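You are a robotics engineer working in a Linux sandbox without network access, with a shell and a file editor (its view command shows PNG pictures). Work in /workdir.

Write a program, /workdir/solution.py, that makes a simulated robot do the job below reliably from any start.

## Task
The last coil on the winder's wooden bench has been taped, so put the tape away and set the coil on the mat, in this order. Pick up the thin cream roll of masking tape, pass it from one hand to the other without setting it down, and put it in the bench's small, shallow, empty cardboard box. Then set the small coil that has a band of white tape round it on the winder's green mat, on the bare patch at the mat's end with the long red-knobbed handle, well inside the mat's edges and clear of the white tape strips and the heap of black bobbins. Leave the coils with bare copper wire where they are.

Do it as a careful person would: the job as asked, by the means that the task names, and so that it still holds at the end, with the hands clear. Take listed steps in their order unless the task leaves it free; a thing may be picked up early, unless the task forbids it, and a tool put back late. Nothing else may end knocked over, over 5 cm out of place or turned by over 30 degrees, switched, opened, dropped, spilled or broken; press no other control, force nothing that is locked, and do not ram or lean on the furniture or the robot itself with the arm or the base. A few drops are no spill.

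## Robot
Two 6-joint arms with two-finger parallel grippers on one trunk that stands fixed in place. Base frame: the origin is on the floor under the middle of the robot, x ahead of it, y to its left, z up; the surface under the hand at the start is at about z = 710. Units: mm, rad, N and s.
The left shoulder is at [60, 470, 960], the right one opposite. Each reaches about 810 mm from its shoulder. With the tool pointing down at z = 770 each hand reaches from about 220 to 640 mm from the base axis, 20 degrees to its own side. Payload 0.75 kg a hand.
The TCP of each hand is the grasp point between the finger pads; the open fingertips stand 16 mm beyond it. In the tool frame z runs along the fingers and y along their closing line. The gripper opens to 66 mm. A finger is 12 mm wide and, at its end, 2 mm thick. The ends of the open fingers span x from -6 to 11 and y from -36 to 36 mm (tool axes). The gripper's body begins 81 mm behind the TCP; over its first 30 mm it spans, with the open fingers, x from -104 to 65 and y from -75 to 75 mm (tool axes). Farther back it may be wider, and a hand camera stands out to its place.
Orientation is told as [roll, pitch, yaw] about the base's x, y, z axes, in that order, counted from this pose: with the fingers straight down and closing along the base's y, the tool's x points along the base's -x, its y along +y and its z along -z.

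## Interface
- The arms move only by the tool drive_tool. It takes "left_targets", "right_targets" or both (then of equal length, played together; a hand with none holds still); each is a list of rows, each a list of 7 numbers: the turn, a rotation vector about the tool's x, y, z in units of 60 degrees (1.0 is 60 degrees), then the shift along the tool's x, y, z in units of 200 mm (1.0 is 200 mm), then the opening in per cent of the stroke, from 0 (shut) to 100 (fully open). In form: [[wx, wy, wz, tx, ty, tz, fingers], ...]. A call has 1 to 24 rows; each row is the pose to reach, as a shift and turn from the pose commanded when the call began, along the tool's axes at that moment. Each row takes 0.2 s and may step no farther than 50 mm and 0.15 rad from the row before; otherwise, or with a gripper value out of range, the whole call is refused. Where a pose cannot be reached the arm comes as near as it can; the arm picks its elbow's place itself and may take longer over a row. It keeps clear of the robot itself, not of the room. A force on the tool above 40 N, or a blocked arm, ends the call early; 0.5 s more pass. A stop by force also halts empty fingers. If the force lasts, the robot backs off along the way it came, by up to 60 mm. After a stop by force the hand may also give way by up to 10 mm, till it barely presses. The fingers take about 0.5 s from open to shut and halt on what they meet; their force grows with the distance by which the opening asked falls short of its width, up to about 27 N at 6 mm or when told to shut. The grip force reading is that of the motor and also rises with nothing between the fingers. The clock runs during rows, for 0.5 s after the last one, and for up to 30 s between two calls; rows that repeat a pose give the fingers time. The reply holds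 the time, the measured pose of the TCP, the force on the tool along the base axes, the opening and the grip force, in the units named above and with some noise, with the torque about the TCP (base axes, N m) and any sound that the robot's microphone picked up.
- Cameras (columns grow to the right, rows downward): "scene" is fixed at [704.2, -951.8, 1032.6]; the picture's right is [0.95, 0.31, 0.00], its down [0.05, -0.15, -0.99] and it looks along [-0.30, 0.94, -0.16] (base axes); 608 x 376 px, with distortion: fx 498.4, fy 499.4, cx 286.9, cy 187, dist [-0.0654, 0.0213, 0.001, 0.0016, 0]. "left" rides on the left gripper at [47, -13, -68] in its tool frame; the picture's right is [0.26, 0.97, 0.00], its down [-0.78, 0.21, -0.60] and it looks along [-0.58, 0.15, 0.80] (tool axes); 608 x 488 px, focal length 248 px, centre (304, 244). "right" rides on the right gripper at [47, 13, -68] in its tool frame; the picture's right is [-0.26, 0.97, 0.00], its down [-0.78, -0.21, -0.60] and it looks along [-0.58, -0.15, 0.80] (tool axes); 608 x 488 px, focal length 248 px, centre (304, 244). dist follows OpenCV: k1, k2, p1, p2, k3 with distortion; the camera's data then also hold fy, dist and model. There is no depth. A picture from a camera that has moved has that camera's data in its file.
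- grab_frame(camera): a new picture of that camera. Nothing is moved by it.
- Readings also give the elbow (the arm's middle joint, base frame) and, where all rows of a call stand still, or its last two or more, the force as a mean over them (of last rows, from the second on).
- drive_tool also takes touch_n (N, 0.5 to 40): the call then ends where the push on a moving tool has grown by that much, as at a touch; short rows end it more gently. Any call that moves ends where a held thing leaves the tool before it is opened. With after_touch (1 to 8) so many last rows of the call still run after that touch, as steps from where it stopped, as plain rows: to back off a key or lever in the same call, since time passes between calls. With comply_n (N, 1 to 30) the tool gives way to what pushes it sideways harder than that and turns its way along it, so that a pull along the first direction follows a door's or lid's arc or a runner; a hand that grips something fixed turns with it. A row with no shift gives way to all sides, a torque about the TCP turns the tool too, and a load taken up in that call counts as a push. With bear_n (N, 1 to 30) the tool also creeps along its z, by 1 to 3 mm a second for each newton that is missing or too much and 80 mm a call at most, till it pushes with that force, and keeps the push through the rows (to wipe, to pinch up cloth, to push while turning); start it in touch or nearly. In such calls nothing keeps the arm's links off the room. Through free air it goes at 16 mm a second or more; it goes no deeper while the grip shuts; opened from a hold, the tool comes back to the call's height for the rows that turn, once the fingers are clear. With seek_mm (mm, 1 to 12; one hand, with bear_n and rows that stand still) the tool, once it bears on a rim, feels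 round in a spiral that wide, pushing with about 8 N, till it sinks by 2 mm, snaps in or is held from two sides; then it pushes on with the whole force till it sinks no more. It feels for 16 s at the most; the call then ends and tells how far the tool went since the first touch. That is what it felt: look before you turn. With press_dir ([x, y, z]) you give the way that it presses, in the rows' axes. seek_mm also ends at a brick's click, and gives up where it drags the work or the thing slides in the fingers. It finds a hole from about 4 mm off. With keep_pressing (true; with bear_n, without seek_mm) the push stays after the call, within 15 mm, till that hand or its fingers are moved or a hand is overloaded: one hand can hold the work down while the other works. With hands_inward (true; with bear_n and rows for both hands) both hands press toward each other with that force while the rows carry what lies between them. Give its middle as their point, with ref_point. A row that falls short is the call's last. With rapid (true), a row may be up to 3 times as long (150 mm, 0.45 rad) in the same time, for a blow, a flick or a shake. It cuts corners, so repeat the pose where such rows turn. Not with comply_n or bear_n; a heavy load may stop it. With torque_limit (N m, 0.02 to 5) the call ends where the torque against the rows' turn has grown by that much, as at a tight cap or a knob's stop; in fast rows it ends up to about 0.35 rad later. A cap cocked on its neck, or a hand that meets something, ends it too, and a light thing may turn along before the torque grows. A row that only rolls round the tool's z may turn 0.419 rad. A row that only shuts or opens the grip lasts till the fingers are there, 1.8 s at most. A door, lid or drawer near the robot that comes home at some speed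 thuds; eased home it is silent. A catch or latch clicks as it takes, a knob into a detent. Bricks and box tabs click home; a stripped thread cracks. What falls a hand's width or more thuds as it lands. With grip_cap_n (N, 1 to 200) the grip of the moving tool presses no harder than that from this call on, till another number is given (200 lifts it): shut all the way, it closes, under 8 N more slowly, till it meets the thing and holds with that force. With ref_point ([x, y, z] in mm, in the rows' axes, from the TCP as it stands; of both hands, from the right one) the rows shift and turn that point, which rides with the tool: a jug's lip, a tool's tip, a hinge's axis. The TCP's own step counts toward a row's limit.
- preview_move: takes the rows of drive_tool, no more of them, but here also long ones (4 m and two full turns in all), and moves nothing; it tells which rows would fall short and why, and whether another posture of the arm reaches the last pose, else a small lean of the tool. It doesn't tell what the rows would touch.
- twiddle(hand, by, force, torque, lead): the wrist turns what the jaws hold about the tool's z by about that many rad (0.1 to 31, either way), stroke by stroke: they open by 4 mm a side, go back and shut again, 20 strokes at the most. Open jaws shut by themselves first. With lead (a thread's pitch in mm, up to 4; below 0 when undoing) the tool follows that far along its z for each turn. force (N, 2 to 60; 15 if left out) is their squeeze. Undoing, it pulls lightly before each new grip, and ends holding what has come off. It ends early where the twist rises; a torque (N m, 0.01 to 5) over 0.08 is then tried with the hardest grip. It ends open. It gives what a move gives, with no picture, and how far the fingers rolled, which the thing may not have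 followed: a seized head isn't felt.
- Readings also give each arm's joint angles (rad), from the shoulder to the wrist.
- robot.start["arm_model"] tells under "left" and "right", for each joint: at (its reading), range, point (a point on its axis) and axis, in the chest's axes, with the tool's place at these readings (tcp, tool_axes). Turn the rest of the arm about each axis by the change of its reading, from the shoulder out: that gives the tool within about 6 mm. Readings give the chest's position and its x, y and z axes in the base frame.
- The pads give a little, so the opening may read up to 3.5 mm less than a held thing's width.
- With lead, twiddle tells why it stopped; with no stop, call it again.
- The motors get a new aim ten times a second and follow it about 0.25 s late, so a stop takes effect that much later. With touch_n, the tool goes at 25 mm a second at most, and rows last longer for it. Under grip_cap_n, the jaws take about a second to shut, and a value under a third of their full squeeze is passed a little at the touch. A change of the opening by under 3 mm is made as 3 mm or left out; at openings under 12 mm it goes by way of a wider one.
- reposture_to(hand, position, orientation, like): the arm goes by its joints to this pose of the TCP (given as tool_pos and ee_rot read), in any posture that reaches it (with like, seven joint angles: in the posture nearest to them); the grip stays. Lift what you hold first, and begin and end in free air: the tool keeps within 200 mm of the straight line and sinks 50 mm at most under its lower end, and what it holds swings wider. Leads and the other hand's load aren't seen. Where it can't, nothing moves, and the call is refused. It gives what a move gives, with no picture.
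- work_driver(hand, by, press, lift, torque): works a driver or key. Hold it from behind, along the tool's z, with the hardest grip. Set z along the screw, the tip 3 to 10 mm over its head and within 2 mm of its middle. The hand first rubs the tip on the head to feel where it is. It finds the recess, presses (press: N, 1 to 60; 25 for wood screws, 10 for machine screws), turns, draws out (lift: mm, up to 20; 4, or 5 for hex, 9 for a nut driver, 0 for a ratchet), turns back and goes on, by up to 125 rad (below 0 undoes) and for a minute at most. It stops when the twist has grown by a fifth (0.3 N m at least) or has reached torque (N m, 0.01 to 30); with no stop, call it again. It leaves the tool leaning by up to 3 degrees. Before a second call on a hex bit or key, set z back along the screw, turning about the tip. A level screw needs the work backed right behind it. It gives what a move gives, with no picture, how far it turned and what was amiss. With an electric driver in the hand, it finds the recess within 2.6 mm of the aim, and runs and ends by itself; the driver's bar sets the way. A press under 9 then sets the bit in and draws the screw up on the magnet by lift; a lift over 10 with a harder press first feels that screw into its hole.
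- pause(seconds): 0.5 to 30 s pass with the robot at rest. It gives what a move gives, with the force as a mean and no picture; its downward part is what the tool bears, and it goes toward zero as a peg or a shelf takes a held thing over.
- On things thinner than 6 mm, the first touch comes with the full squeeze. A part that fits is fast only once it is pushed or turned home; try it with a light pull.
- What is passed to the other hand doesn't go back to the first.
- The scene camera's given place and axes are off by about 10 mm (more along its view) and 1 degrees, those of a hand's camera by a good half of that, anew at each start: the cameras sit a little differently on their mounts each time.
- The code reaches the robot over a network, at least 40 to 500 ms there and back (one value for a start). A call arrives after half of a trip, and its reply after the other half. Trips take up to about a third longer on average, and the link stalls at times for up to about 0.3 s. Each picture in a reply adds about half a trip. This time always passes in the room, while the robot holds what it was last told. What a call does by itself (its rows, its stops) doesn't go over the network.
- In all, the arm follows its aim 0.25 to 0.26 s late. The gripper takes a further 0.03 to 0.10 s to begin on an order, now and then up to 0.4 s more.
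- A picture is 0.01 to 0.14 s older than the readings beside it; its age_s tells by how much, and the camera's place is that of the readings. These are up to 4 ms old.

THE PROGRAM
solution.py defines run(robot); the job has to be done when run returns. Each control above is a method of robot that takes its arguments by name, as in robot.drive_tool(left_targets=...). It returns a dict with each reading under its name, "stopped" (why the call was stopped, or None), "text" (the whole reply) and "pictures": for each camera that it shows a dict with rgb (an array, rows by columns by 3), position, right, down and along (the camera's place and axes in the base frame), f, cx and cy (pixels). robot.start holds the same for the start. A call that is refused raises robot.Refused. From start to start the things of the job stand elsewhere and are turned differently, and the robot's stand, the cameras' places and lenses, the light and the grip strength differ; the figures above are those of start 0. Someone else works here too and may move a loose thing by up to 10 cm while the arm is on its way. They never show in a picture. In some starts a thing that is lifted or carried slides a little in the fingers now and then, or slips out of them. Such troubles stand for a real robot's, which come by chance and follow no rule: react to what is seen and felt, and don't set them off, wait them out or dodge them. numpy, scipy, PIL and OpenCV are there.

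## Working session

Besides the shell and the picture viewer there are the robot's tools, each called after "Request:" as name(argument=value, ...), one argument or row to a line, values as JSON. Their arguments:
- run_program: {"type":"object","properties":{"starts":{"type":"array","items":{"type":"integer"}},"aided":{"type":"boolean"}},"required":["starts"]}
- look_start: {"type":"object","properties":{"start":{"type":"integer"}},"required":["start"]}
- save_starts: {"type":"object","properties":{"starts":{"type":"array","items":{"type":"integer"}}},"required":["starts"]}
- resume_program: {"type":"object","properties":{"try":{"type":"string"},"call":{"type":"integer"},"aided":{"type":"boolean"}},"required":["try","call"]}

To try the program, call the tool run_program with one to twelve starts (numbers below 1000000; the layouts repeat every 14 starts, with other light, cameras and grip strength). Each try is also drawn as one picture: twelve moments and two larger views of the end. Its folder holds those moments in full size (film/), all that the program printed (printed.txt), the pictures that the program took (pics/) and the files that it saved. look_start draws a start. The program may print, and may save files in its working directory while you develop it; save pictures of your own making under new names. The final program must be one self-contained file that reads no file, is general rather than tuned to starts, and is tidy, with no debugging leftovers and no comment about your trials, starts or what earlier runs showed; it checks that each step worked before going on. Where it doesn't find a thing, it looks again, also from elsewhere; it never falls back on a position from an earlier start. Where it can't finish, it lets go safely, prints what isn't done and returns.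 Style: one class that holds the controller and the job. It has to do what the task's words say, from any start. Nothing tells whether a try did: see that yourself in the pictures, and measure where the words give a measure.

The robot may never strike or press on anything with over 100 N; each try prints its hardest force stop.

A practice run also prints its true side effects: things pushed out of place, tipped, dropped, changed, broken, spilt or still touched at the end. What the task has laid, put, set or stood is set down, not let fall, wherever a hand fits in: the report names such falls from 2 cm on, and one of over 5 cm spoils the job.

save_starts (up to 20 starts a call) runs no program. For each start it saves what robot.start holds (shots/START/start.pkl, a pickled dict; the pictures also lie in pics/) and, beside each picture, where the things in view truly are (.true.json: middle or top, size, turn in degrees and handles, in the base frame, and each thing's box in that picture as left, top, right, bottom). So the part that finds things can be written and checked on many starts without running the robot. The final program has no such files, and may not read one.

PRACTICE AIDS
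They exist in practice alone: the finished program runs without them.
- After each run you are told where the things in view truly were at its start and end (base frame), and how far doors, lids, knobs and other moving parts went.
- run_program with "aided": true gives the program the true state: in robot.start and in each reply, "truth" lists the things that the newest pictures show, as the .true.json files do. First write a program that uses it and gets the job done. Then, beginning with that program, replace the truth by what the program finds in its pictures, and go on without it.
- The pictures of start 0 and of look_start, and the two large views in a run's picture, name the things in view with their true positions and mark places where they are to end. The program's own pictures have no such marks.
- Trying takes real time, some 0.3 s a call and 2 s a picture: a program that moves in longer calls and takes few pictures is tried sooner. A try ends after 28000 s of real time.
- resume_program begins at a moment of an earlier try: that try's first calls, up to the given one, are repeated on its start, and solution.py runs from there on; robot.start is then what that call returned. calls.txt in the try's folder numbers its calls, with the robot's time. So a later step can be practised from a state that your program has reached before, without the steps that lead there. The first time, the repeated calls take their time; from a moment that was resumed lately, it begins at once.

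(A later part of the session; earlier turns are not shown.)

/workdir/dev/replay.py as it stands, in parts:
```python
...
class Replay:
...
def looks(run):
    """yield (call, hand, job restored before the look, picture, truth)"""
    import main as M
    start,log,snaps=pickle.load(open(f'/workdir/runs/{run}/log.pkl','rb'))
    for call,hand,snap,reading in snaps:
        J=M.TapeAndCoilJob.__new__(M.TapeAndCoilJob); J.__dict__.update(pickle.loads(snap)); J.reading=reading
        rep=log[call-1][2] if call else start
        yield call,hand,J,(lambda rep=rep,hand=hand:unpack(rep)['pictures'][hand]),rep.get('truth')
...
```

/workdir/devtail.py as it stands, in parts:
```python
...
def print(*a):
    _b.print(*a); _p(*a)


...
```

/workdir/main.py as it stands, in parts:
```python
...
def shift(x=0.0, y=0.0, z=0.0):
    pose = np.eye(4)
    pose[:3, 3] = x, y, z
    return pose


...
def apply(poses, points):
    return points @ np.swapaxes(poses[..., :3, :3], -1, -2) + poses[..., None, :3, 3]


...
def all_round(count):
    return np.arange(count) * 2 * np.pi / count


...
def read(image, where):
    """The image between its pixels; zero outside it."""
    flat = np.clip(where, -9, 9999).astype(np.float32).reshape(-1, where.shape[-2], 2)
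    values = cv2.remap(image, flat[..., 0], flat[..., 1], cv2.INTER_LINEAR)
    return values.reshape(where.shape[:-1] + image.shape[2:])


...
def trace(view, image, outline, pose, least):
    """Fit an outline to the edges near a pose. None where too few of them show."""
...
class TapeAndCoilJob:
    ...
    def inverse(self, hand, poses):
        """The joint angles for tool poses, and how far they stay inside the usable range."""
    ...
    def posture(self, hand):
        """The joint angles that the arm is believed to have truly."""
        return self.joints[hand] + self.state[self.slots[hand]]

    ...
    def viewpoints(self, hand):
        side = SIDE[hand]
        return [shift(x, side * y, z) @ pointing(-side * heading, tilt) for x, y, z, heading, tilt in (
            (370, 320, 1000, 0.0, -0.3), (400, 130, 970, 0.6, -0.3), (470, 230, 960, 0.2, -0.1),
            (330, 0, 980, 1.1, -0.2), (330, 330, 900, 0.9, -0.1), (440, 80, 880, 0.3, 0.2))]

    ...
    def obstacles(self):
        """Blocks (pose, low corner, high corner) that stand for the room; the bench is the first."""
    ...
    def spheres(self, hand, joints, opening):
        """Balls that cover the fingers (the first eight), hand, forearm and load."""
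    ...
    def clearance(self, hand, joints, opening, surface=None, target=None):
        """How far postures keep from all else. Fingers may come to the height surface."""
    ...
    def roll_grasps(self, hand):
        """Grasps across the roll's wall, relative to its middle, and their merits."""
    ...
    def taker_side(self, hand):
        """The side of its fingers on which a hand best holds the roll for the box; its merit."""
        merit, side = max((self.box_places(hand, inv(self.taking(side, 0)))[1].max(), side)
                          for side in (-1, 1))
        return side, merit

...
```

View /workdir/pics/a.png

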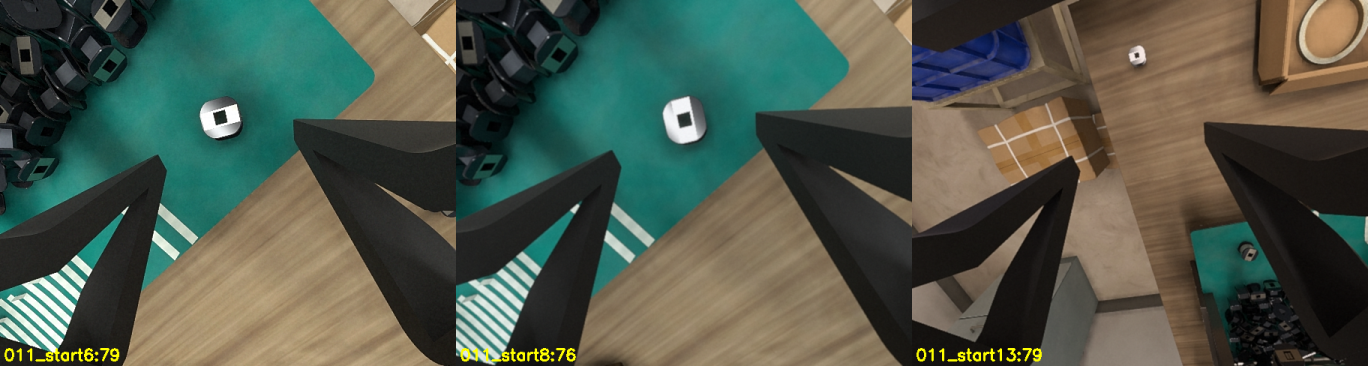

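View /workdir/runs/011_start13/film.png

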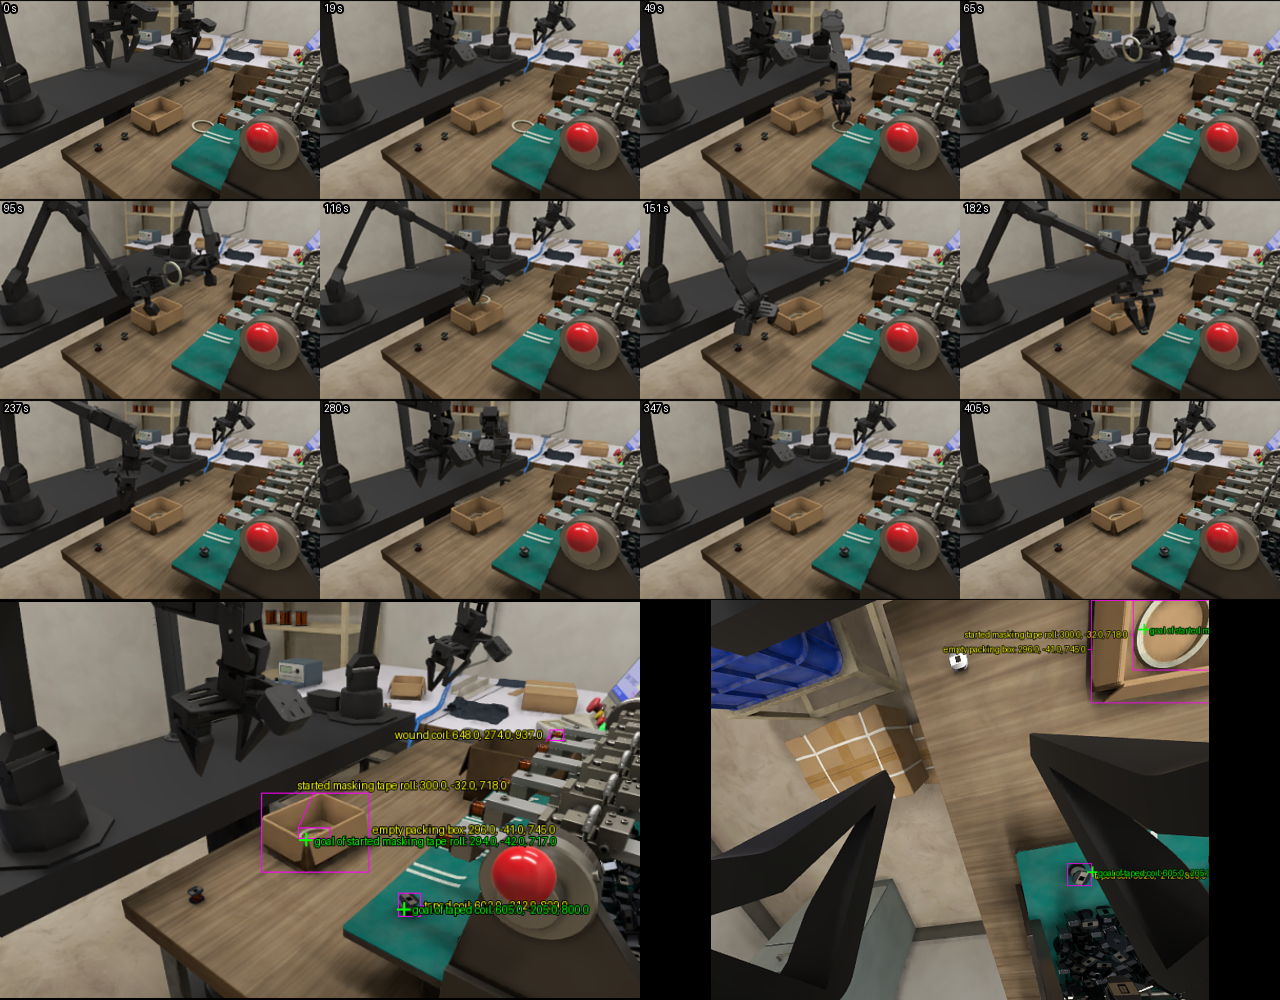

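```bash
cd /workdir && cat > dev/t_force.py <<'EOF'
import sys,glob; sys.path[:0]=['dev','.']
from replay import *
import main as M
rows=[]
for run in glob.glob('runs/01[01]_*'):
    R=Replay(run.split('/')[-1])
    for n,k,r in R.log:
        if n=='drive_tool':
            h='left' if 'left_targets' in k else 'right'; q=r[h+'_joint angles']
            rows.append((q[3],abs(q[5]),np.linalg.norm(r[h+'_contact_force'])))
            if r['stopped']: print(run,q,r[h+'_contact_force'],r[h+'_tool_pos'])
rows=np.array(rows)
for a,b in zip(np.r_[.2:1.3:.1,1.6,2],np.r_[.3:1.3:.1,1.6,2,3]):
    m=(rows[:,0]>=a)&(rows[:,0]<b)
    if m.any(): print('elbow %.1f n %d median %.0f max %.0f'%(a,m.sum(),np.median(rows[m,2]),rows[m,2].max()))
J=M.TapeAndCoilJob(R); print(J.arms)
for h in ('left','right'): print(J.inverse(h,np.array(J.viewpoints(h))))
for s in (0,1,2):
    R=Replay(f'010_start{s}'); print([r['right_joint angles'][3] for n,k,r in R.log[-14:] if n=='drive_tool'])
call,hand,J,pic,truth=list(looks('011_start4'))[-1]
c,r=J.spheres('right',J.posture('right'),6.6); print(J.clearance('right',J.posture('right'),6.6),J.posture('right'))
for i,(pose,low,high) in enumerate(J.obstacles()):
    l=M.apply(np.linalg.inv(pose),c); o=np.maximum(low-l,l-high); d=np.linalg.norm(o.clip(0),axis=-1)-r
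    if d.min()<30: print(i,low,high,d.argmin(),d.min())
EOF
python dev/t_force.py
```

```text
runs/011_start13 [1.044, 0.99, 0.0, 0.333, 0.061, 2.028, -0.033] [1.5, -4.0, -0.1] [318.5, 4.1, 953.9]
runs/011_start13 [1.035, 1.021, 0.0, 0.353, 0.068, 2.012, -0.051] [14.6, -24.4, 0.5] [321.2, 5.4, 931.1]
runs/011_start13 [1.037, 0.977, 0.0, 0.34, 0.065, 2.014, -0.044] [11.1, -19.8, 1.0] [322.1, 3.7, 958.2]
elbow 0.2 n 7 median 7 max 16
elbow 0.3 n 3 median 23 max 28
elbow 0.7 n 1 median 16 max 16
elbow 0.8 n 56 median 12 max 29
elbow 0.9 n 6 median 16 max 20
elbow 1.0 n 34 median 8 max 22
elbow 1.1 n 64 median 9 max 22
elbow 1.2 n 243 median 7 max 24
elbow 1.6 n 340 median 5 max 20
elbow 2.0 n 88 median 4 max 16
{'left': namespace(shoulder=array([ 59.9, 470. , 960. ]), upper=np.float64(305.89280802267973), fore=np.float64(299.95574673608104), hand=np.float64(199.8254488297224), bend=np.float64(0.19609572218067206)), 'right': namespace(shoulder=array([  59.9, -470. ,  960. ]), upper=np.float64(305.88386685145724), fore=np.float64(299.96836499871114), hand=np.float64(199.80610601280432), bend=np.float64(0.19598940229471062))}
(array([[-0.39,  0.15,  1.61, -0.11,  1.66, -0.38],
       [-0.77,  0.7 ,  0.83, -0.05,  1.9 , -0.17],
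       [-0.52,  0.5 ,  1.19, -0.03,  1.55, -0.31],
       [-1.05,  1.02,  0.2 ,  0.01,  2.13,  0.05],
       [-0.5 ,  0.03,  2.1 ,  0.04,  1.1 ,  0.38],
       [-0.84,  0.63,  1.25,  0.11,  1.09, -0.58]]), array([ 0.39,  0.15,  0.5 , -0.35,  0.7 ,  0.54]))
(array([[ 0.39,  0.15,  1.61,  0.11,  1.66,  0.38],
       [ 0.77,  0.7 ,  0.83,  0.05,  1.9 ,  0.17],
       [ 0.52,  0.5 ,  1.19,  0.03,  1.55,  0.31],
       [ 1.05,  1.02,  0.2 , -0.01,  2.13, -0.05],
       [ 0.5 ,  0.03,  2.1 , -0.04,  1.1 , -0.38],
       [ 0.84,  0.63,  1.25, -0.11,  1.09,  0.58]]), array([ 0.39,  0.15,  0.5 , -0.35,  0.7 ,  0.54]))
[1.393, 1.412, 1.503, 1.499, 1.103, 1.122, 1.121, 1.115, 1.175, 1.175, 1.508, 1.597]
[1.262, 1.267, 1.288, 1.36, 0.935, 0.955, 0.958, 0.958, 1.028, 1.026, 1.508, 1.62]
[1.464, 1.559, 1.508, 1.295, 0.873, 0.873, 0.887, 0.888, 0.99, 0.986, 1.438, 1.604]
6.652271208824914 [ 0.75  0.88  1.17 -0.28  0.75  0.67]
4 (-6, -3, -18) (300, 603, 0) 1 6.652271208824914
```

```bash
cd /workdir && cat > dev/t_ev.py <<'EOF'
import sys,glob,re; sys.path[:0]=['dev','.']
from replay import *
import main as M
np.set_printoptions(precision=1)
for run in sys.argv[1:]:
    run=run.split('/')[-1]
    T=open(f'runs/{run}/trace.txt').read()
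    H=re.findall(r'look (\w)\w+ .*?held \[(.*?)\] n \[(.*?)\]',T)
    print(run,' | '.join(h+' '+' '.join('%.0f'%float(x) for x in (a+' '+b).split()) for h,a,b in H[:7]))
EOF
python dev/t_ev.py runs/011_*; cat > dev/t_grasp.py <<'EOF'
import sys,glob,re,itertools; sys.path[:0]=['dev','.']
from replay import *
import main as M
np.set_printoptions(precision=1)
for run in sys.argv[1:]:
    J=[J for call,hand,J,pic,truth in looks(run.split('/')[-1]) if call==11][0]
    J.joints['left']=J.inverse('left',J.viewpoints('left')[0])[0]
    opts=list(itertools.product(M.all_round(24), (-1, 1), (0, 0.2, 0.4, 0.55)))
    o=[]
    for h in ('right','left'):
        g,m=J.roll_grasps(h); k=m.argmax(); P=M.shift(*J.pose('roll')[:3,3])@g[k]; q,sl=J.inverse(h,np.array([P,M.shift(z=60)@P]))
        o.append(f"{h} {np.array(opts[k])} m{m[k]:.0f} room{J.clearance(h,q,36,J.pose('bench')[2,3])} slack{sl[0]:.2f} take {J.taker_side(h)[1]:.0f}")
    print(run[-7:],J.pose('roll')[:2,3]-[J.pose('mat')[0,3],0],*o)
EOF
python dev/t_grasp.py runs/01[01]_*
```

```text
011_start11 r 5 -36 8 1 1 | l 4 -36 8 2 -1 | l 4 -36 8 2 -1 | l 4 -36 8 2 -2 | l 3 -36 8 1 2 | l 3 -36 7 2 1
011_start12 r 4 -37 9 0 0 | l 4 -37 9 -0 2 | l 4 -37 9 -1 2 | l 4 -36 9 0 -0 | l 4 37 4 1 -2 | l 4 37 3 1 -1
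011_start13 l 5 36 8 -1 -2 | r 4 37 11 2 -2 | r 4 37 10 1 0 | r 4 37 11 1 0 | r 4 36 3 -1 -1 | r 4 36 3 -0 -2
011_start17 r 4 -36 10 -23 1 | l 4 -36 9 -23 1 | l 4 -36 9 -22 -0 | l 3 -36 10 -22 -0 | l 4 36 2 -1 0 | l 4 36 2 -2 -1
011_start4 r 2 37 8 -22 -1
011_start5 r 2 37 8 -2 1 | l 2 37 8 1 -2 | l 3 37 7 -0 -2 | l 2 37 7 0 -2 | l 4 36 1 1 0 | l 4 36 0 -0 -0
011_start6 r 4 -37 8 -1 0 | l 4 -37 10 -3 1 | l 4 -37 9 -1 -0 | l 4 -37 9 -2 0 | l 4 36 3 1 0 | l 4 37 4 1 -0 | l 3 36 13 1 2
011_start7 r 4 -36 9 -11 1 | l 3 -36 7 -10 2 | l 2 -36 6 -10 1 | l 2 -36 6 -10 1 | l 4 36 1 -0 -1 | l 4 36 0 -0 -1
011_start8 r 3 -37 7 -1 0 | l 3 -37 8 -4 1 | l 3 -37 8 -3 1 | l 3 -37 8 -2 1 | l 4 36 8 3 -1 | l 4 36 8 2 -1
011_start9 r 3 -36 8 -1 1 | l 3 -36 9 1 2 | l 3 -36 8 -0 1 | l 2 -36 8 -1 0 | l 4 -35 1 -1 1 | l 4 -35 0 -1 0
_start0 [ -47.  -203.1] right [0.5 1.  0.2] m70 room[22.  38.7] slack0.27 take 58 left [5.5 1.  0.6] m-230 room[ 7.3 34.5] slack-1.10 take 66
_start1 [ -40.9 -149.6] right [ 0.  -1.   0.2] m67 room[19.9 25.8] slack0.20 take 29 left [5.8 1.  0.6] m-199 room[29.9 42.7] slack-0.82 take 65
_start2 [ -66.3 -104.4] right [1.3 1.  0.2] m67 room[27.3 56.7] slack0.17 take -226 left [5.8 1.  0.6] m-179 room[25.9 36.9] slack-0.49 take 67
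_start3 [-44.5 -30.6] right [1.  1.  0.4] m64 room[21.  42.6] slack0.19 take 47 left [6.  1.  0.6] m54 room[23.3 18.7] slack0.09 take 66Traceback (most recent call last):
  File "/workdir/dev/t_grasp.py", line 6, in <module>
    J=[J for call,hand,J,pic,truth in looks(run.split('/')[-1]) if call==11][0]
      ~~~~~~~~~~~~~~~~~~~~~~~~~~~~~~~~~~~~~~~~~~~~~~~~~~~~~~~~~~~~~~~~~~~~~~^^^
IndexError: list index out of range
```

```bash
cd /workdir && sed -i 's/if call==11\]/if call>=10]/' dev/t_grasp.py && python dev/t_grasp.py runs/011_*; S='s/ box\[.*z7/ z7/'; grep -A14 LAY_ROLL runs/011_start6/trace.txt | sed "$S" | cut -c1-150;  grep -A17 PASS_ROLL runs/011_start8/trace.txt | sed "$S" | cut -c1-150; python dev/replay.py 011_start6 45 46 47 48 49 50 51
```

```text
start11 [-136.6 -223.9] right [0.5 1.  0. ] m74 room[27.  43.5] slack0.46 take 65 left [5.  1.  0.6] m-226 room[-2.4 30. ] slack-0.87 take 66
start12 [-144.1 -148.1] right [0.8 1.  0. ] m74 room[27. 87.] slack0.37 take 40 left [5.5 1.  0.6] m-158 room[23.3 83.3] slack-0.13 take 67
start13 [-85.4  44.8] right [ 0.8 -1.   0.6] m58 room[21.2 27. ] slack0.13 take 65 left [ 3.9 -1.   0. ] m70 room[24.  46.7] slack0.18 take 64
start17 [-45.4 -29.1] right [ 0.  -1.   0.4] m63 room[25.7 34.9] slack0.18 take 46 left [6.  1.  0.6] m54 room[21.6 19.6] slack0.10 take 66
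_start4 [-29.2 -38.7] right [ 0.3 -1.   0.4] m47 room[6.2 4.2] slack0.18 take 66 left [6.  1.  0.6] m41 room[16.6  5.3] slack0.02 take 66
_start5 [-195.2  -87.6] right [ 0.8 -1.   0. ] m74 room[27.  76.2] slack0.36 take -208 left [5.5 1.  0.4] m63 room[25.1 59.1] slack0.16 take 67
_start6 [-116.4 -216.9] right [0.8 1.  0. ] m74 room[27. 87.] slack0.45 take 54 left [5.5 1.  0.6] m-192 room[27.6 57.1] slack-0.71 take 66
_start7 [-46.1 -86.4] right [0.8 1.  0.2] m68 room[24.3 38.9] slack0.17 take 67 left [5.8 1.  0.6] m-169 room[11.6  4.5] slack-0.14 take 67
_start8 [-164.4 -224.5] right [0.8 1.  0. ] m74 room[27. 87.] slack0.37 take 38 left [5.5 1.  0.6] m-185 room[27.4 83.5] slack-0.59 take 66
_start9 [-67.8 -95.5] right [2.6 1.  0. ] m71 room[24.  46.7] slack0.24 take 66 left [5.8 1.  0.6] m-157 room[23.3 26.5] slack-0.10 take 59
[43 t=112] LAY_ROLL left
[45 t=120]   move left [341.5  51.7 880.7] miss [-0.1 -0.   0.2] F [9.1, -12.1, 0.5] w 6.1  
[46 t=120]   look left ['roll'] roll[-4.4  6.  -1.6]tilt178 z710.1 held [ 3.6 36.4  3.2] n [1.1 0.1]
[46 t=120] SEARCH box
[47 t=126]   move left [ 368.5  319.3 1000. ] miss [-1.5 -0.7 -0. ] F [8.1, -1.7, 2.0] w 6.1  
[48 t=126]   look left ['box', 'roll'] roll[-2.5  5.8 -2.1]tilt165 z710.3 held [ 3.5 36.8  3.9] n [ 1.3 -0.1]
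[49 t=132]   move left [339.1  53.3 879.9] miss [-3.   1.7 -0.6] F [-7.6, 10.0, -5.0] w 5.2  
[50 t=132]   look left ['box', 'roll'] roll[-4.3  5.7  0.2]tilt179 z710.1 held [ 3.  35.6 12.9] n [1.2 2.3]
[51 t=136]   move left [342.   52.1 818.2] miss [ 0.2 -0.2 -2.1] F [4.5, -6.2, -3.4] w 5.2  
[52 t=136]   look left ['box', 'roll'] roll[-4.7  6.   0.2]tilt178 z710.0 held [ 3.  35.2 13.2] n [0.9 1.3]
[53 t=139]   move left [342.4  51.7 805. ] miss [ 1.  -1.3 -0.2] F [-8.2, 10.4, -2.2] w 5.2  
[54 t=143]   move left [343.   50.5 734.8] miss [ 1.6 -2.4  3.6] F [5.0, -6.7, 1.6] w 5.4 T 
[55 t=145]   grip left 20 -> 20.4 0.1 F [-0.2, 1.4, 0.0]
[56 t=149]   move left [344.4  48.9 848.6] miss [ 1.3 -1.4  3.8] F [0.3, -1.0, -0.9] w 20.4  
[57 t=152]   grip left 66.0 -> 66.0 0.0 F [-0.5, -1.4, -1.3]
[24 t=57] PASS_ROLL right left
[27 t=70]   move right [362.4  -6.8 931.5] miss [-0.8  0.8 -1.5] F [-3.0, -0.7, -0.2] w 6.5  
[29 t=78]   move left [435.9  77.  926.5] miss [ 0.1 -0.8  2.3] F [-4.2, 0.9, 0.8] w 65.9  
[30 t=78]   look left ['box', 'roll'] roll[-11.7   0.2  -2.7]tilt91 z709.2 held [  2.8 -37.    8.5] n [-3.5  0.8] c[ 465.  -307.9]0.53/0.08/7
[31 t=81]   grip left 36 -> 36.0 0.0 F [1.0, 0.4, -0.1]
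[32 t=84]   move left [438.2  54.7 923.9] miss [-0.   0.8 -2.1] F [1.5, -1.2, -2.0] w 36.0  
[33 t=84]   look left ['roll'] roll[-11.7   0.2  -3.1]tilt91 z709.2 held [  2.8 -37.2   8.3] n [-2.6  1.1] c[ 465.  -309.4]0.55/0.08/7
[34 t=87]   move left [437.8  35.7 927.1] miss [-0.5 -0.  -0.5] F [0.7, -1.4, -1.7] w 36.0  
[35 t=87]   look left ['roll'] roll[-11.4   0.2  -2.9]tilt91 z709.2 held [  2.8 -37.4   8.4] n [-2.4  0.7] c[ 465.  -309.5]0.54/0.08/7 c[410.2  12.2]0
[36 t=91]   move left [438.4  14.  928.3] miss [ 0.1  0.  -0. ] F [6.0, -4.7, -2.7] w 36.0  
[37 t=92]   grip left 0 -> 5.8 24.0 F [1.1, -0.6, -0.6]
[38 t=94]   grip right 32 -> 32.0 0.1 F [0.4, -0.7, -2.8]
[39 t=97]   move right [364.2 -67.6 930.7] miss [-0.5 -1.2 -1.8] F [-0.3, 1.0, -2.9] w 32.0  
[40 t=100]   grip right 66.0 -> 65.9 0.1 F [0.7, 0.2, -2.1]
[43 t=112]   move right [ 371.4 -320.5 1003.4] miss [ 1.4 -0.5  3.4] F [5.6, 1.8, 2.5] w 65.9  
[43 t=112] LAY_ROLL left
[45 t=123]   move left [337.5  84.6 881.9] miss [ 0.9 -1.1  2.3] F [6.6, -11.4, 1.4] w 5.8  
[46 t=123]   look left ['box', 'roll'] roll[-1.8 -1.  -1.3]tilt177 z709.3 held [ 4.1 36.3  8.5] n [ 2.8 -0.6]
46 left {'roll'}
48 left {'box', 'roll'}
50 left {'box', 'roll'}
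```

View /workdir/pics/a.png

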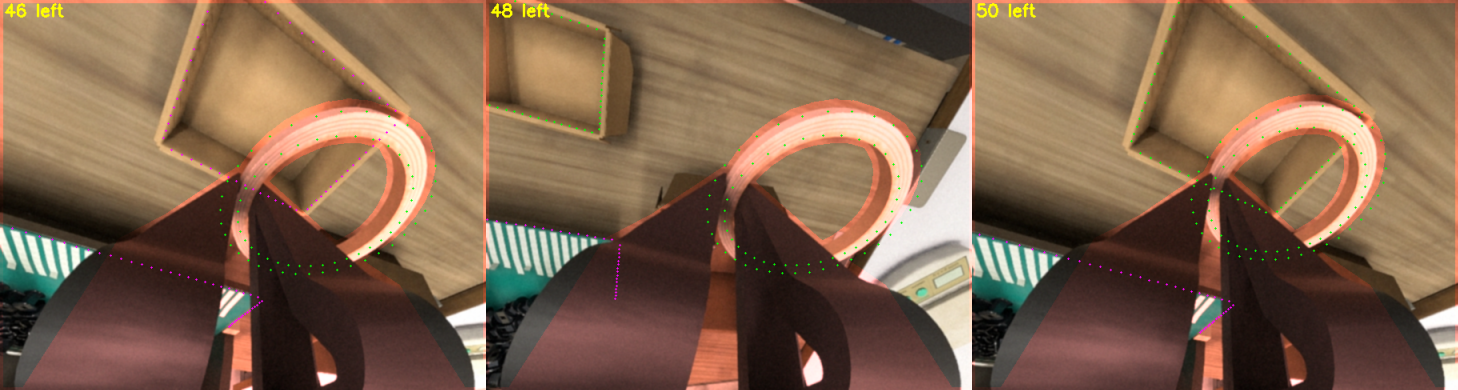

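```bash
cd /workdir && wc -l main.py devtail.py && sed -n 1,420p main.py
```

```text
 1119 main.py
   98 devtail.py
 1217 total
"""Put the masking tape in the box by way of both hands, then set the taped coil on the mat.

The hand cameras find the things by their outlines. One Kalman filter holds the places of the
things together with the arms' joint errors and the cameras' mounts, so that every picture also
calibrates the robot. Poses are 4 x 4 matrices in the base frame, in mm and rad.
"""
import itertools
from types import SimpleNamespace

import cv2
import numpy as np
from numpy.linalg import inv, norm
from scipy.spatial.transform import Rotation

SIDE = {"left": 1, "right": -1}
OTHER = {"left": "right", "right": "left"}
DOWN = np.diag([-1.0, 1.0, -1.0, 1.0])

# The robot: stroke, usable joint range, and the outline of an open fingertip in the tool frame.
STROKE = 66.0
TIP_X, TIP_Z = 4.0, 16.0
JOINT_LOW = np.array([-2.0, -0.9, 0.45, -2.95, 0.25, -2.95])
JOINT_HIGH = np.array([2.0, 1.17, 2.8, 2.95, 2.05, 2.95])
FINGERTIP = np.array([[12.1, 39.2, 2.3], [9.3, 33.3, 16.3], [-0.8, 33.0, 15.7], [-5.1, 33.9, 1.7]])
FINGER_PARTS = (((17.5, (-2.5, 11), 2), (-30, (-19, 21), 20)),  # Cuts: z, span in x, thickness.
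                ((-30, (-19, 21), 20), (-42, (-22, 26), 24), (-64, (-22, 26), 24)))

# The things. Each one's frame lies in its top face; the mat's at its front corner by the handle.
BENCH_Z = 710.0
ROLL_OUTER, ROLL_INNER, ROLL_WALL, ROLL_HEIGHT = 46.0, 38.0, 42.0, 8.0
SQUASH = 0.87  # A gripped roll shrinks to this along the fingers' closing line, its frame's y.
OTHER_FACE = np.array([[1, 0, 0, 0], [0, -1, 0, 0], [0, 0, -1, -ROLL_HEIGHT], [0, 0, 0, 1]])
BOX_LENGTH, BOX_WIDTH, BOX_HEIGHT, BOX_FLOOR = 80.0, 60.0, 70.0, 4.0
MAT_HEIGHT, MAT_LENGTH = 90.0, 600.0
COIL_HEIGHT = 19.0
LOOSE = (80, 80, 0.3, 0.002, 0.002, 0.3)
HELD = (4, 1.5, 4, 0.07, 0.15, 0.01)


# ---------------------------------------------------------------- geometry

def unit(vectors):
    return vectors / np.maximum(norm(vectors, axis=-1, keepdims=True), 1e-9)


def shift(x=0.0, y=0.0, z=0.0):
    pose = np.eye(4)
    pose[:3, 3] = x, y, z
    return pose


def spin(axis, angles):
    """Turns about the axis "x", "y" or "z"."""
    i, j = {"x": (1, 2), "y": (2, 0), "z": (0, 1)}[axis]
    poses = np.tile(np.eye(4), np.shape(angles) + (1, 1))
    poses[..., i, i] = poses[..., j, j] = np.cos(angles)
    poses[..., j, i], poses[..., i, j] = np.sin(angles), -np.sin(angles)
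    return poses


def frame(values):
    """Poses from six numbers each: a shift and a rotation vector."""
    flat = np.reshape(values, (-1, 6))
    poses = np.tile(np.eye(4), (len(flat), 1, 1))
    poses[:, :3, 3] = flat[:, :3]
    poses[:, :3, :3] = Rotation.from_rotvec(np.array(flat[:, 3:])).as_matrix()
    return poses.reshape(np.shape(values)[:-1] + (4, 4))


def apply(poses, points):
    return points @ np.swapaxes(poses[..., :3, :3], -1, -2) + poses[..., None, :3, 3]


def gap(a, b):
    return norm(a[:3, 3] - b[:3, 3])


def pointing(heading, tilt=0.0):
    """The tool pointing down, then tipped toward the heading; its camera is at the rear."""
    return spin("z", heading) @ spin("y", -tilt) @ DOWN


def pinch(heading, tilt):
    """The tool pose that has the lowest corner of its fingertips on the plane z = 0."""
    return shift(z=5 * abs(np.sin(tilt))) @ pointing(heading, tilt) @ shift(-TIP_X, 0, -TIP_Z)


def all_round(count):
    return np.arange(count) * 2 * np.pi / count


def straight_edge(a, b, count):
    """Outline rows (a point and the way to its bright side) of an edge bright on its left."""
    a, b = np.array([*a, 0.0]), np.array([*b, 0.0])
    points = a + (b - a) * np.linspace(0, 1, count + 2)[1:-1, None]
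    return np.c_[points, np.tile(np.cross([0, 0, 1], unit(b - a)), (count, 1))]


def rectangle(x, y, count):
    """The outline of a rectangle that is bright outside."""
    corners = [(x, y), (x, -y), (-x, -y), (-x, y), (x, y)]
    return np.vstack([straight_edge(a, b, count) for a, b in zip(corners, corners[1:])])


RADII = spin("z", all_round(36))[:, :3, 0]
OUTLINES = {
    "roll": np.r_[np.c_[ROLL_OUTER * RADII, -RADII], np.c_[ROLL_INNER * RADII, RADII]],
    "box": rectangle(BOX_LENGTH, BOX_WIDTH, 16),
    "mat": np.r_[straight_edge((0, 0), (130, 0), 16), straight_edge((0, 160), (0, 0), 16),
                 straight_edge((0, MAT_LENGTH), (0, 200), 32),
                 straight_edge((130, MAT_LENGTH), (0, MAT_LENGTH), 16)],
}


# ---------------------------------------------------------------- pictures

def pixels(view, points):
    """The pixels of points given in the camera's frame."""
    return points[..., :2] / np.maximum(points[..., 2:], 1.0) * view.focal + view.centre


def read(image, where):
    """The image between its pixels; zero outside it."""
    flat = np.clip(where, -9, 9999).astype(np.float32).reshape(-1, where.shape[-2], 2)
    values = cv2.remap(image, flat[..., 0], flat[..., 1], cv2.INTER_LINEAR)
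    return values.reshape(where.shape[:-1] + image.shape[2:])


def disc(radius):
    return cv2.getStructuringElement(cv2.MORPH_ELLIPSE, (2 * radius + 1, 2 * radius + 1))


def hide(view, pose, corners):
    """Mark the part of the picture that a convex body covers."""
    where = pixels(view, apply(inv(view.pose) @ pose, corners))
    cv2.fillConvexPoly(view.clear, cv2.convexHull(where.astype(np.int32)), 0)


def chart(view, plane, half, step):
    """A grid in a plane, and the pixels that show it."""
    x, y = np.meshgrid(*(np.arange(-h, h + step / 2, step) for h in half), indexing="ij")
    grid = np.dstack([x, y, 0 * x])
    return grid, pixels(view, apply(inv(view.pose) @ plane, grid))


def edge_pixels(view, local, points, tangents):
    """The pixels of edge points, and the edges' normals in the picture."""
    where = pixels(view, apply(local, points))
    along = unit(pixels(view, apply(local, points + 0.1 * tangents)) - where)
    return where, along[:, ::-1] * [1, -1]


def snap(image, where, normals, reach):
    """The steepest rise of the image along each normal: its pixel and its slope."""
    offsets = np.linspace(-1, 1, 41) * np.reshape(reach, (-1, 1)) * np.ones((len(where), 1))
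    line = where[:, None] + offsets[..., None] * normals[:, None]
    slope = read(image, line + normals[:, None] / 2) - read(image, line - normals[:, None] / 2)
    peak = slope.argmax(1)
    near = abs(offsets - offsets[np.arange(len(peak)), peak, None]) < 1.5
    weight = (slope - 0.7 * slope.max(1, keepdims=True)).clip(0) * near + 1e-9
    found = where + normals * ((weight * offsets).sum(1) / weight.sum(1))[:, None]
    return found, slope.max(1) * (peak > 0) * (peak < 40)


def scan(view, image, outline, plane, half, yaws, contrast):
    """The poses in a part of a plane at which the image's edges fit an outline best."""
    step = 2.5
    cells = np.round(apply(spin("z", yaws), outline[:, :3])[..., :2] / step).astype(int)
    ways = np.round(np.add.outer(yaws, np.arctan2(outline[:, 4], outline[:, 3])) * 18 / np.pi).astype(int) % 36
    pad = abs(cells).max((0, 1))
    grid, where = chart(view, plane, half + pad * step, step)
    dx, dy = np.gradient(cv2.GaussianBlur(read(image, where), (0, 0), 0.5))
    hidden = cv2.erode(read(view.clear, where), disc(1)) < 0.99
    size = np.hypot(dx, dy) + 1e-6
    answers = {}
    for way in np.unique(ways):
        x, y, _ = RADII[way].astype(np.float32)
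        answer = np.minimum(size / contrast, 1) * ((dx * x + dy * y) / size * 8 - 7).clip(0)
        answer[hidden] = 0.3
        answers[way] = cv2.dilate(answer, np.ones((3, 3)))
    rows, columns = hidden.shape - 2 * pad
    scores = np.zeros((len(yaws), rows, columns), np.float32)
    for score, turned_cells, turned_ways in zip(scores, cells, ways):
        for (i, j), way in zip(turned_cells + pad, turned_ways):
            score += answers[way][i:i + rows, j:j + columns]
    poses = []
    while len(poses) < 4 and scores.max() > 0.45 * len(outline):
        k, i, j = np.unravel_index(scores.argmax(), scores.shape)
        poses.append(plane @ shift(*grid[i + pad[0], j + pad[1]]) @ spin("z", yaws[k]))
        scores[:, max(i - 2, 0):i + 3, max(j - 2, 0):j + 3] = 0
    return poses


def trace(view, image, outline, pose, least):
    """Fit an outline to the edges near a pose. None where too few of them show."""
    points, bright = outline[:, :3], outline[:, 3:]
    tangents = np.cross(bright, [0, 0, 1])
    local, moved = inv(view.pose) @ pose, np.zeros(6)
    stiffness = np.diag(np.array([15, 15, 15, 0.08, 0.08, 0.08]) ** -2.0)
    for reach in (6, 3.5, 2):
        here = local @ frame(moved)
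        where, normals = edge_pixels(view, here, points, tangents)
        scale = ((pixels(view, apply(here, points + bright)) - where) * normals).sum(1)
        found, slope = snap(image, where, normals, np.clip(reach * scale, 1.5, 18))
        shown = (read(view.clear, where) > 0.99) & (scale > 0.15)
        good = shown & (slope > least) & (read(view.clear, found) > 0.99)
        if good.sum() < 12:
            return None
        tolerance = np.maximum(0.5 * scale, 0.9)
        for _ in range(5):
            trials = local @ frame(moved + 1e-4 * np.eye(7, 6, -1))
            miss = ((pixels(view, apply(trials, points)) - found) * normals).sum(-1)
            slopes = (miss[1:] - miss[0]) / 1e-4
            weighted = slopes * good / (1 + (miss[0] / tolerance * 3 / reach) ** 2)
            moved -= np.linalg.solve(weighted @ slopes.T + stiffness,
                                     weighted @ miss[0] + stiffness @ moved)
    good &= abs(miss[0]) < tolerance
    return SimpleNamespace(pose=pose @ frame(moved), good=good, shown=shown, points=points[good],
                           found=found[good], normals=normals[good])


def is_cardboard(view, fit):
    """Whether a seen rim is evenly brown on both sides of its edge."""
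    rim = OUTLINES["box"][fit.shown]
    points = np.r_[rim[:, :3] - 3 * rim[:, 3:], rim[:, :3] + 3 * rim[:, 3:]]
    red, _, blue = read(view.rgb, pixels(view, apply(inv(view.pose) @ fit.pose, points))).T
    least, usual = np.percentile((red - blue) / (red + blue + 10), [8, 50])
    return least > max(0.6 * usual, 0.08)


def is_whole_mat(view, fit):
    """Whether no green shows outside a seen outline of the mat."""
    edge = OUTLINES["mat"]
    points = np.vstack([edge[:, :3] - out * edge[:, 3:] for out in (15, 35, 55)])
    where = pixels(view, apply(inv(view.pose) @ fit.pose, points))
    return np.mean(read(view.green * view.clear, where) > 0.2) < 0.03


def find_outline(view, name, plane, half, yaws, cover):
    """The best sighting of the roll, box or mat that shows this much of its outline, or None."""
    image, least, share, test = {"roll": (view.light, 0.05, 0.65, None),
                                 "box": (view.light, 0.02, 0.82, is_cardboard),
                                 "mat": (view.green, 0.05, 0.6, is_whole_mat)}[name]
    outline = OUTLINES[name]
    fits = [trace(view, image, outline, pose, least)
            for pose in scan(view, image, outline, plane, half, np.array(yaws), 2.5 * least)]
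    fits = [fit for fit in fits
            if fit and fit.good.mean() >= cover and fit.good.sum() >= share * fit.shown.sum()
            and unit((inv(fit.pose) @ view.pose)[:3, 3] - fit.points.mean(0))[2] > 0.4
            and (test is None or test(view, fit))]
    return max(fits, key=lambda fit: 3 * fit.good.sum() - 2 * fit.shown.sum(), default=None)


def find_held_roll(view, pose):
    """The gripped roll near a pose, by a narrowing random search for its edges of either shade."""
    local = inv(view.pose) @ pose
    eye, rim = inv(local)[:3, 3], OUTLINES["roll"] * [1, SQUASH, 1, SQUASH, 1, 1]
    near, far = sorted((0, -ROLL_HEIGHT), key=lambda z: abs(eye[2] - z))
    wall_shows = (unit(eye - rim[:, :3]) * rim[:, 3:]).sum(1) < -0.15
    edges = np.r_[rim + near * np.eye(6)[2], rim[wall_shows] + far * np.eye(6)[2]]
    points = edges[:, :3]
    _, normals = edge_pixels(view, local, points, np.cross(edges[:, 3:], [0, 0, 1]))
    scale = view.focal / norm(eye)
    random, spread = np.random.default_rng(0), np.array([5, 5, 5, 0.1, 0.15, 0.03, 0.015])
    best = np.zeros((1, 7))
    for width, size in ((2.0, 1), (1.6, 0.5), (1.3, 0.3), (1.0, 0.2), (0.8, 0.12), (0.6, 0.08), (0.5, 0.05)):
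        image = cv2.GaussianBlur(view.colour, (0, 0), 0.4 * width * scale)
        trials = random.choice(best, 1500) + size * spread * random.normal(size=(1500, 7))
        poses = local @ frame(trials[:, :6])
        poses[:, :3, 1] *= 1 + trials[:, 6:]
        where, step = pixels(view, apply(poses, points)), max(width * scale, 1) * normals
        shown = read(view.clear, where) > 0.99
        sharp = np.tanh(norm(read(image, where + step) - read(image, where - step), axis=2) / 0.2)
        order = np.argsort(0.4 * norm(trials / spread, axis=1) ** 2 - np.where(shown, sharp, 0.5).sum(1))
        best = trials[order[:30]]
    top = order[0]
    good = shown[top] & (sharp[top] > 0.5)
    points = points * [1, 1 + trials[top, 6], 1]
    return SimpleNamespace(pose=pose @ frame(trials[top, :6]), good=good, shown=shown[top], points=points[good],
                           found=where[top, good], normals=normals[good], t=trials[top], where=where[top])


def find_fingertip(view, local, side):
    """The dark outline of one open fingertip, in the form that trace gives."""
    corners = FINGERTIP * [1, side, 1]
    parts = np.linspace(0, 1, 9)[1:-1, None]
    points = np.vstack([a + (b - a) * parts for a, b in zip(corners, corners[1:])])
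    tangents = -side * np.repeat(unit(np.diff(corners, axis=0)), len(parts), 0)
    where, normals = edge_pixels(view, local, points, tangents)
    trials = where + np.mgrid[-45:46, -45:46].reshape(2, -1).T[:, None]
    inside, outside = (read(view.light, trials + k * normals) for k in (-2, 2))
    where = trials[((outside - inside).clip(-0.4, 0.4) - 0.2 * inside).mean(1).argmax()]
    found, slope = snap(view.grey, where, normals, 3)
    good = slope > 5
    if good.reshape(3, -1).sum(1).min() < 5:
        return None
    return SimpleNamespace(points=points[good], found=found[good], normals=normals[good])


def coil_pattern(yaw):
    """A coil from above at 0.75 mm a pixel: dark flange, bright plate and black hole."""
    x, y = np.mgrid[-16:16.01:0.25, -16:16.01:0.25]
    a, b = abs(x * np.cos(yaw) + y * np.sin(yaw)), abs(y * np.cos(yaw) - x * np.sin(yaw))
    pattern = np.where(np.hypot((a - 4).clip(0), (b - 3).clip(0)) < 9, 0.3, 0.5)
    pattern[(a < 12) & (b < 5.25)] = 0.9
    pattern[(a < 3.75) & (b < 3.75)] = 0.0
    return cv2.blur(pattern.astype(np.float32), (5, 5))[7:-7:3, 7:-7:3]


def match_coil(view, near, half):
    """The top of an upright coil near a pose, and how well it fits (up to 1)."""
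    grid, where = chart(view, near, (half + 15, half + 15), 0.75)
    top = np.sqrt(read(view.grey, where))
    best, pose = -1.0, near
    for yaw in all_round(48)[:24]:
        pattern = coil_pattern(yaw)
        _, score, _, (j, i) = cv2.minMaxLoc(cv2.matchTemplate(top, pattern, cv2.TM_CCOEFF_NORMED))
        if score > best:
            middle = grid[i + len(pattern) // 2, j + len(pattern) // 2]
            best, pose = score, near @ shift(*middle) @ spin("z", yaw)
    return pose, best


# ---------------------------------------------------------------- the controller and the job

class TapeAndCoilJob:
    def __init__(self, robot):
        self.robot = robot
        self.reading = robot.start
        self.slots, self.anchors = {}, {}
        self.state, self.cov = np.zeros(0), np.zeros((0, 0))
        self.arms, self.joints, self.aim, self.wood = {}, {}, {}, {}
        self.trim = {hand: np.zeros(6) for hand in SIDE}
        self.opening = {hand: STROKE for hand in SIDE}
        self.load = {hand: None for hand in SIDE}
        self.coils = []
        self.taker = self.coil_goal = None
        self.admit("bench", None, shift(z=BENCH_Z), (0, 0, 6, 0, 0, 0))
        for hand in SIDE:
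            self.set_up_arm(hand)

    # ------------------------------------------------------------ kinematics

    def set_up_arm(self, hand):
        """Take an arm's lengths and camera mount from the start, with their likely errors."""
        model = self.reading["arm_model"][hand]
        shoulder, elbow, wrist = np.array(model["point"])[[1, 3, 5]]
        upper, ahead = elbow - shoulder, unit((wrist - shoulder)[:2])
        self.arms[hand] = SimpleNamespace(
            shoulder=shoulder + self.reading["chest position"], upper=norm(upper),
            fore=norm(wrist - elbow), hand=norm(model["tcp"] - wrist),
            bend=np.arctan2(upper[:2] @ ahead, upper[2]) - model["at"][1])
        tool = self.read_tool(hand)
        self.joints[hand] = self.inverse(hand, tool)[0]
        mount = inv(tool) @ self.read_camera(self.reading["pictures"][hand])
        self.admit(hand + " camera", hand, mount, (5, 5, 6, 0.009, 0.009, 0.009))
        self.admit(hand, None, None, (0.015, 0.015, 0.02, 0.045, 0.045, 0.06))
        tips = self.forward(hand, self.joints[hand] + 1e-4 * np.eye(7, 6, -1))[:, :3, 3]
        slopes, slot = (tips[1:] - tips[0]) / 1e-4, self.slots[hand]
        self.cov[slot, slot] = inv(inv(self.cov[slot, slot]) + slopes @ slopes.T / 6 ** 2)

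    def read_tool(self, hand):
        turn = Rotation.from_euler("xyz", self.reading[hand + "_ee_rot"]).as_rotvec()
        return frame(np.r_[self.reading[hand + "_tool_pos"], turn]) @ DOWN

    @staticmethod
    def read_camera(picture):
        axes = np.array([picture["right"], picture["down"], picture["along"]]).T
        return frame(np.r_[picture["position"], Rotation.from_matrix(axes).as_rotvec()])

    def elbow(self, hand, joints):
        """The frame at the elbow, with its z along the forearm."""
        arm = self.arms[hand]
        return (shift(*arm.shoulder) @ spin("z", joints[..., 0]) @ spin("y", joints[..., 1] + arm.bend)
                @ shift(z=arm.upper) @ spin("y", joints[..., 2] - arm.bend))

    def forward(self, hand, joints):
        arm = self.arms[hand]
        return (self.elbow(hand, joints) @ shift(z=arm.fore) @ spin("z", joints[..., 3])
                @ spin("y", joints[..., 4]) @ spin("z", joints[..., 5]) @ shift(z=arm.hand))

    def inverse(self, hand, poses):
        """The joint angles for tool poses, and how far they stay inside the usable range."""
        arm = self.arms[hand]
        x, y, z = np.moveaxis(poses[..., :3, 3] - arm.hand * poses[..., :3, 2] - arm.shoulder, -1, 0)
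        cosine = (x * x + y * y + z * z - arm.upper ** 2 - arm.fore ** 2) / (2 * arm.upper * arm.fore)
        fold = np.arccos(np.clip(cosine, -1, 1))
        inner = np.arctan2(arm.fore * np.sin(fold), arm.upper + arm.fore * np.cos(fold))
        first = np.stack([np.arctan2(y, x), np.arctan2(np.hypot(x, y), z) - inner - arm.bend,
                          fold + arm.bend], -1)
        rest = inv(self.elbow(hand, first)) @ poses
        last = np.stack([np.arctan2(rest[..., 1, 2], rest[..., 0, 2]),
                         np.arccos(np.clip(rest[..., 2, 2], -1, 1)),
                         np.arctan2(rest[..., 2, 1], -rest[..., 2, 0])], -1)
        joints = np.concatenate([first, last], -1)
        slack = np.minimum(joints - JOINT_LOW, JOINT_HIGH - joints).min(-1)
        return joints, slack - np.maximum(cosine - 1, 0)

    # ------------------------------------------------------------ the filter

    def admit(self, name, parent, anchor, spread):
        """Start a thing's estimate anew: its pose on its parent and the spread of that pose."""
        if name not in self.slots:
            self.slots[name] = slice(len(self.state), len(self.state) + 6)
            self.state, self.cov = np.pad(self.state, (0, 6)), np.pad(self.cov, (0, 6))
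        slot = self.slots[name]
        self.anchors[name] = parent, anchor
        self.state[slot] = self.cov[slot] = self.cov[:, slot] = 0
        self.loosen(name, spread)

    def loosen(self, name, spread):
        slot = self.slots[name]
        self.cov[slot, slot] += np.diag(np.square(spread) * np.ones(6))

    def pose(self, name, states=None):
        """Where a hand, a camera or a thing is believed to be."""
        errors = (self.state if states is None else states)[..., self.slots[name]]
        if name in SIDE:
            return self.forward(name, self.joints[name] + errors)
        parent, anchor = self.anchors[name]
```

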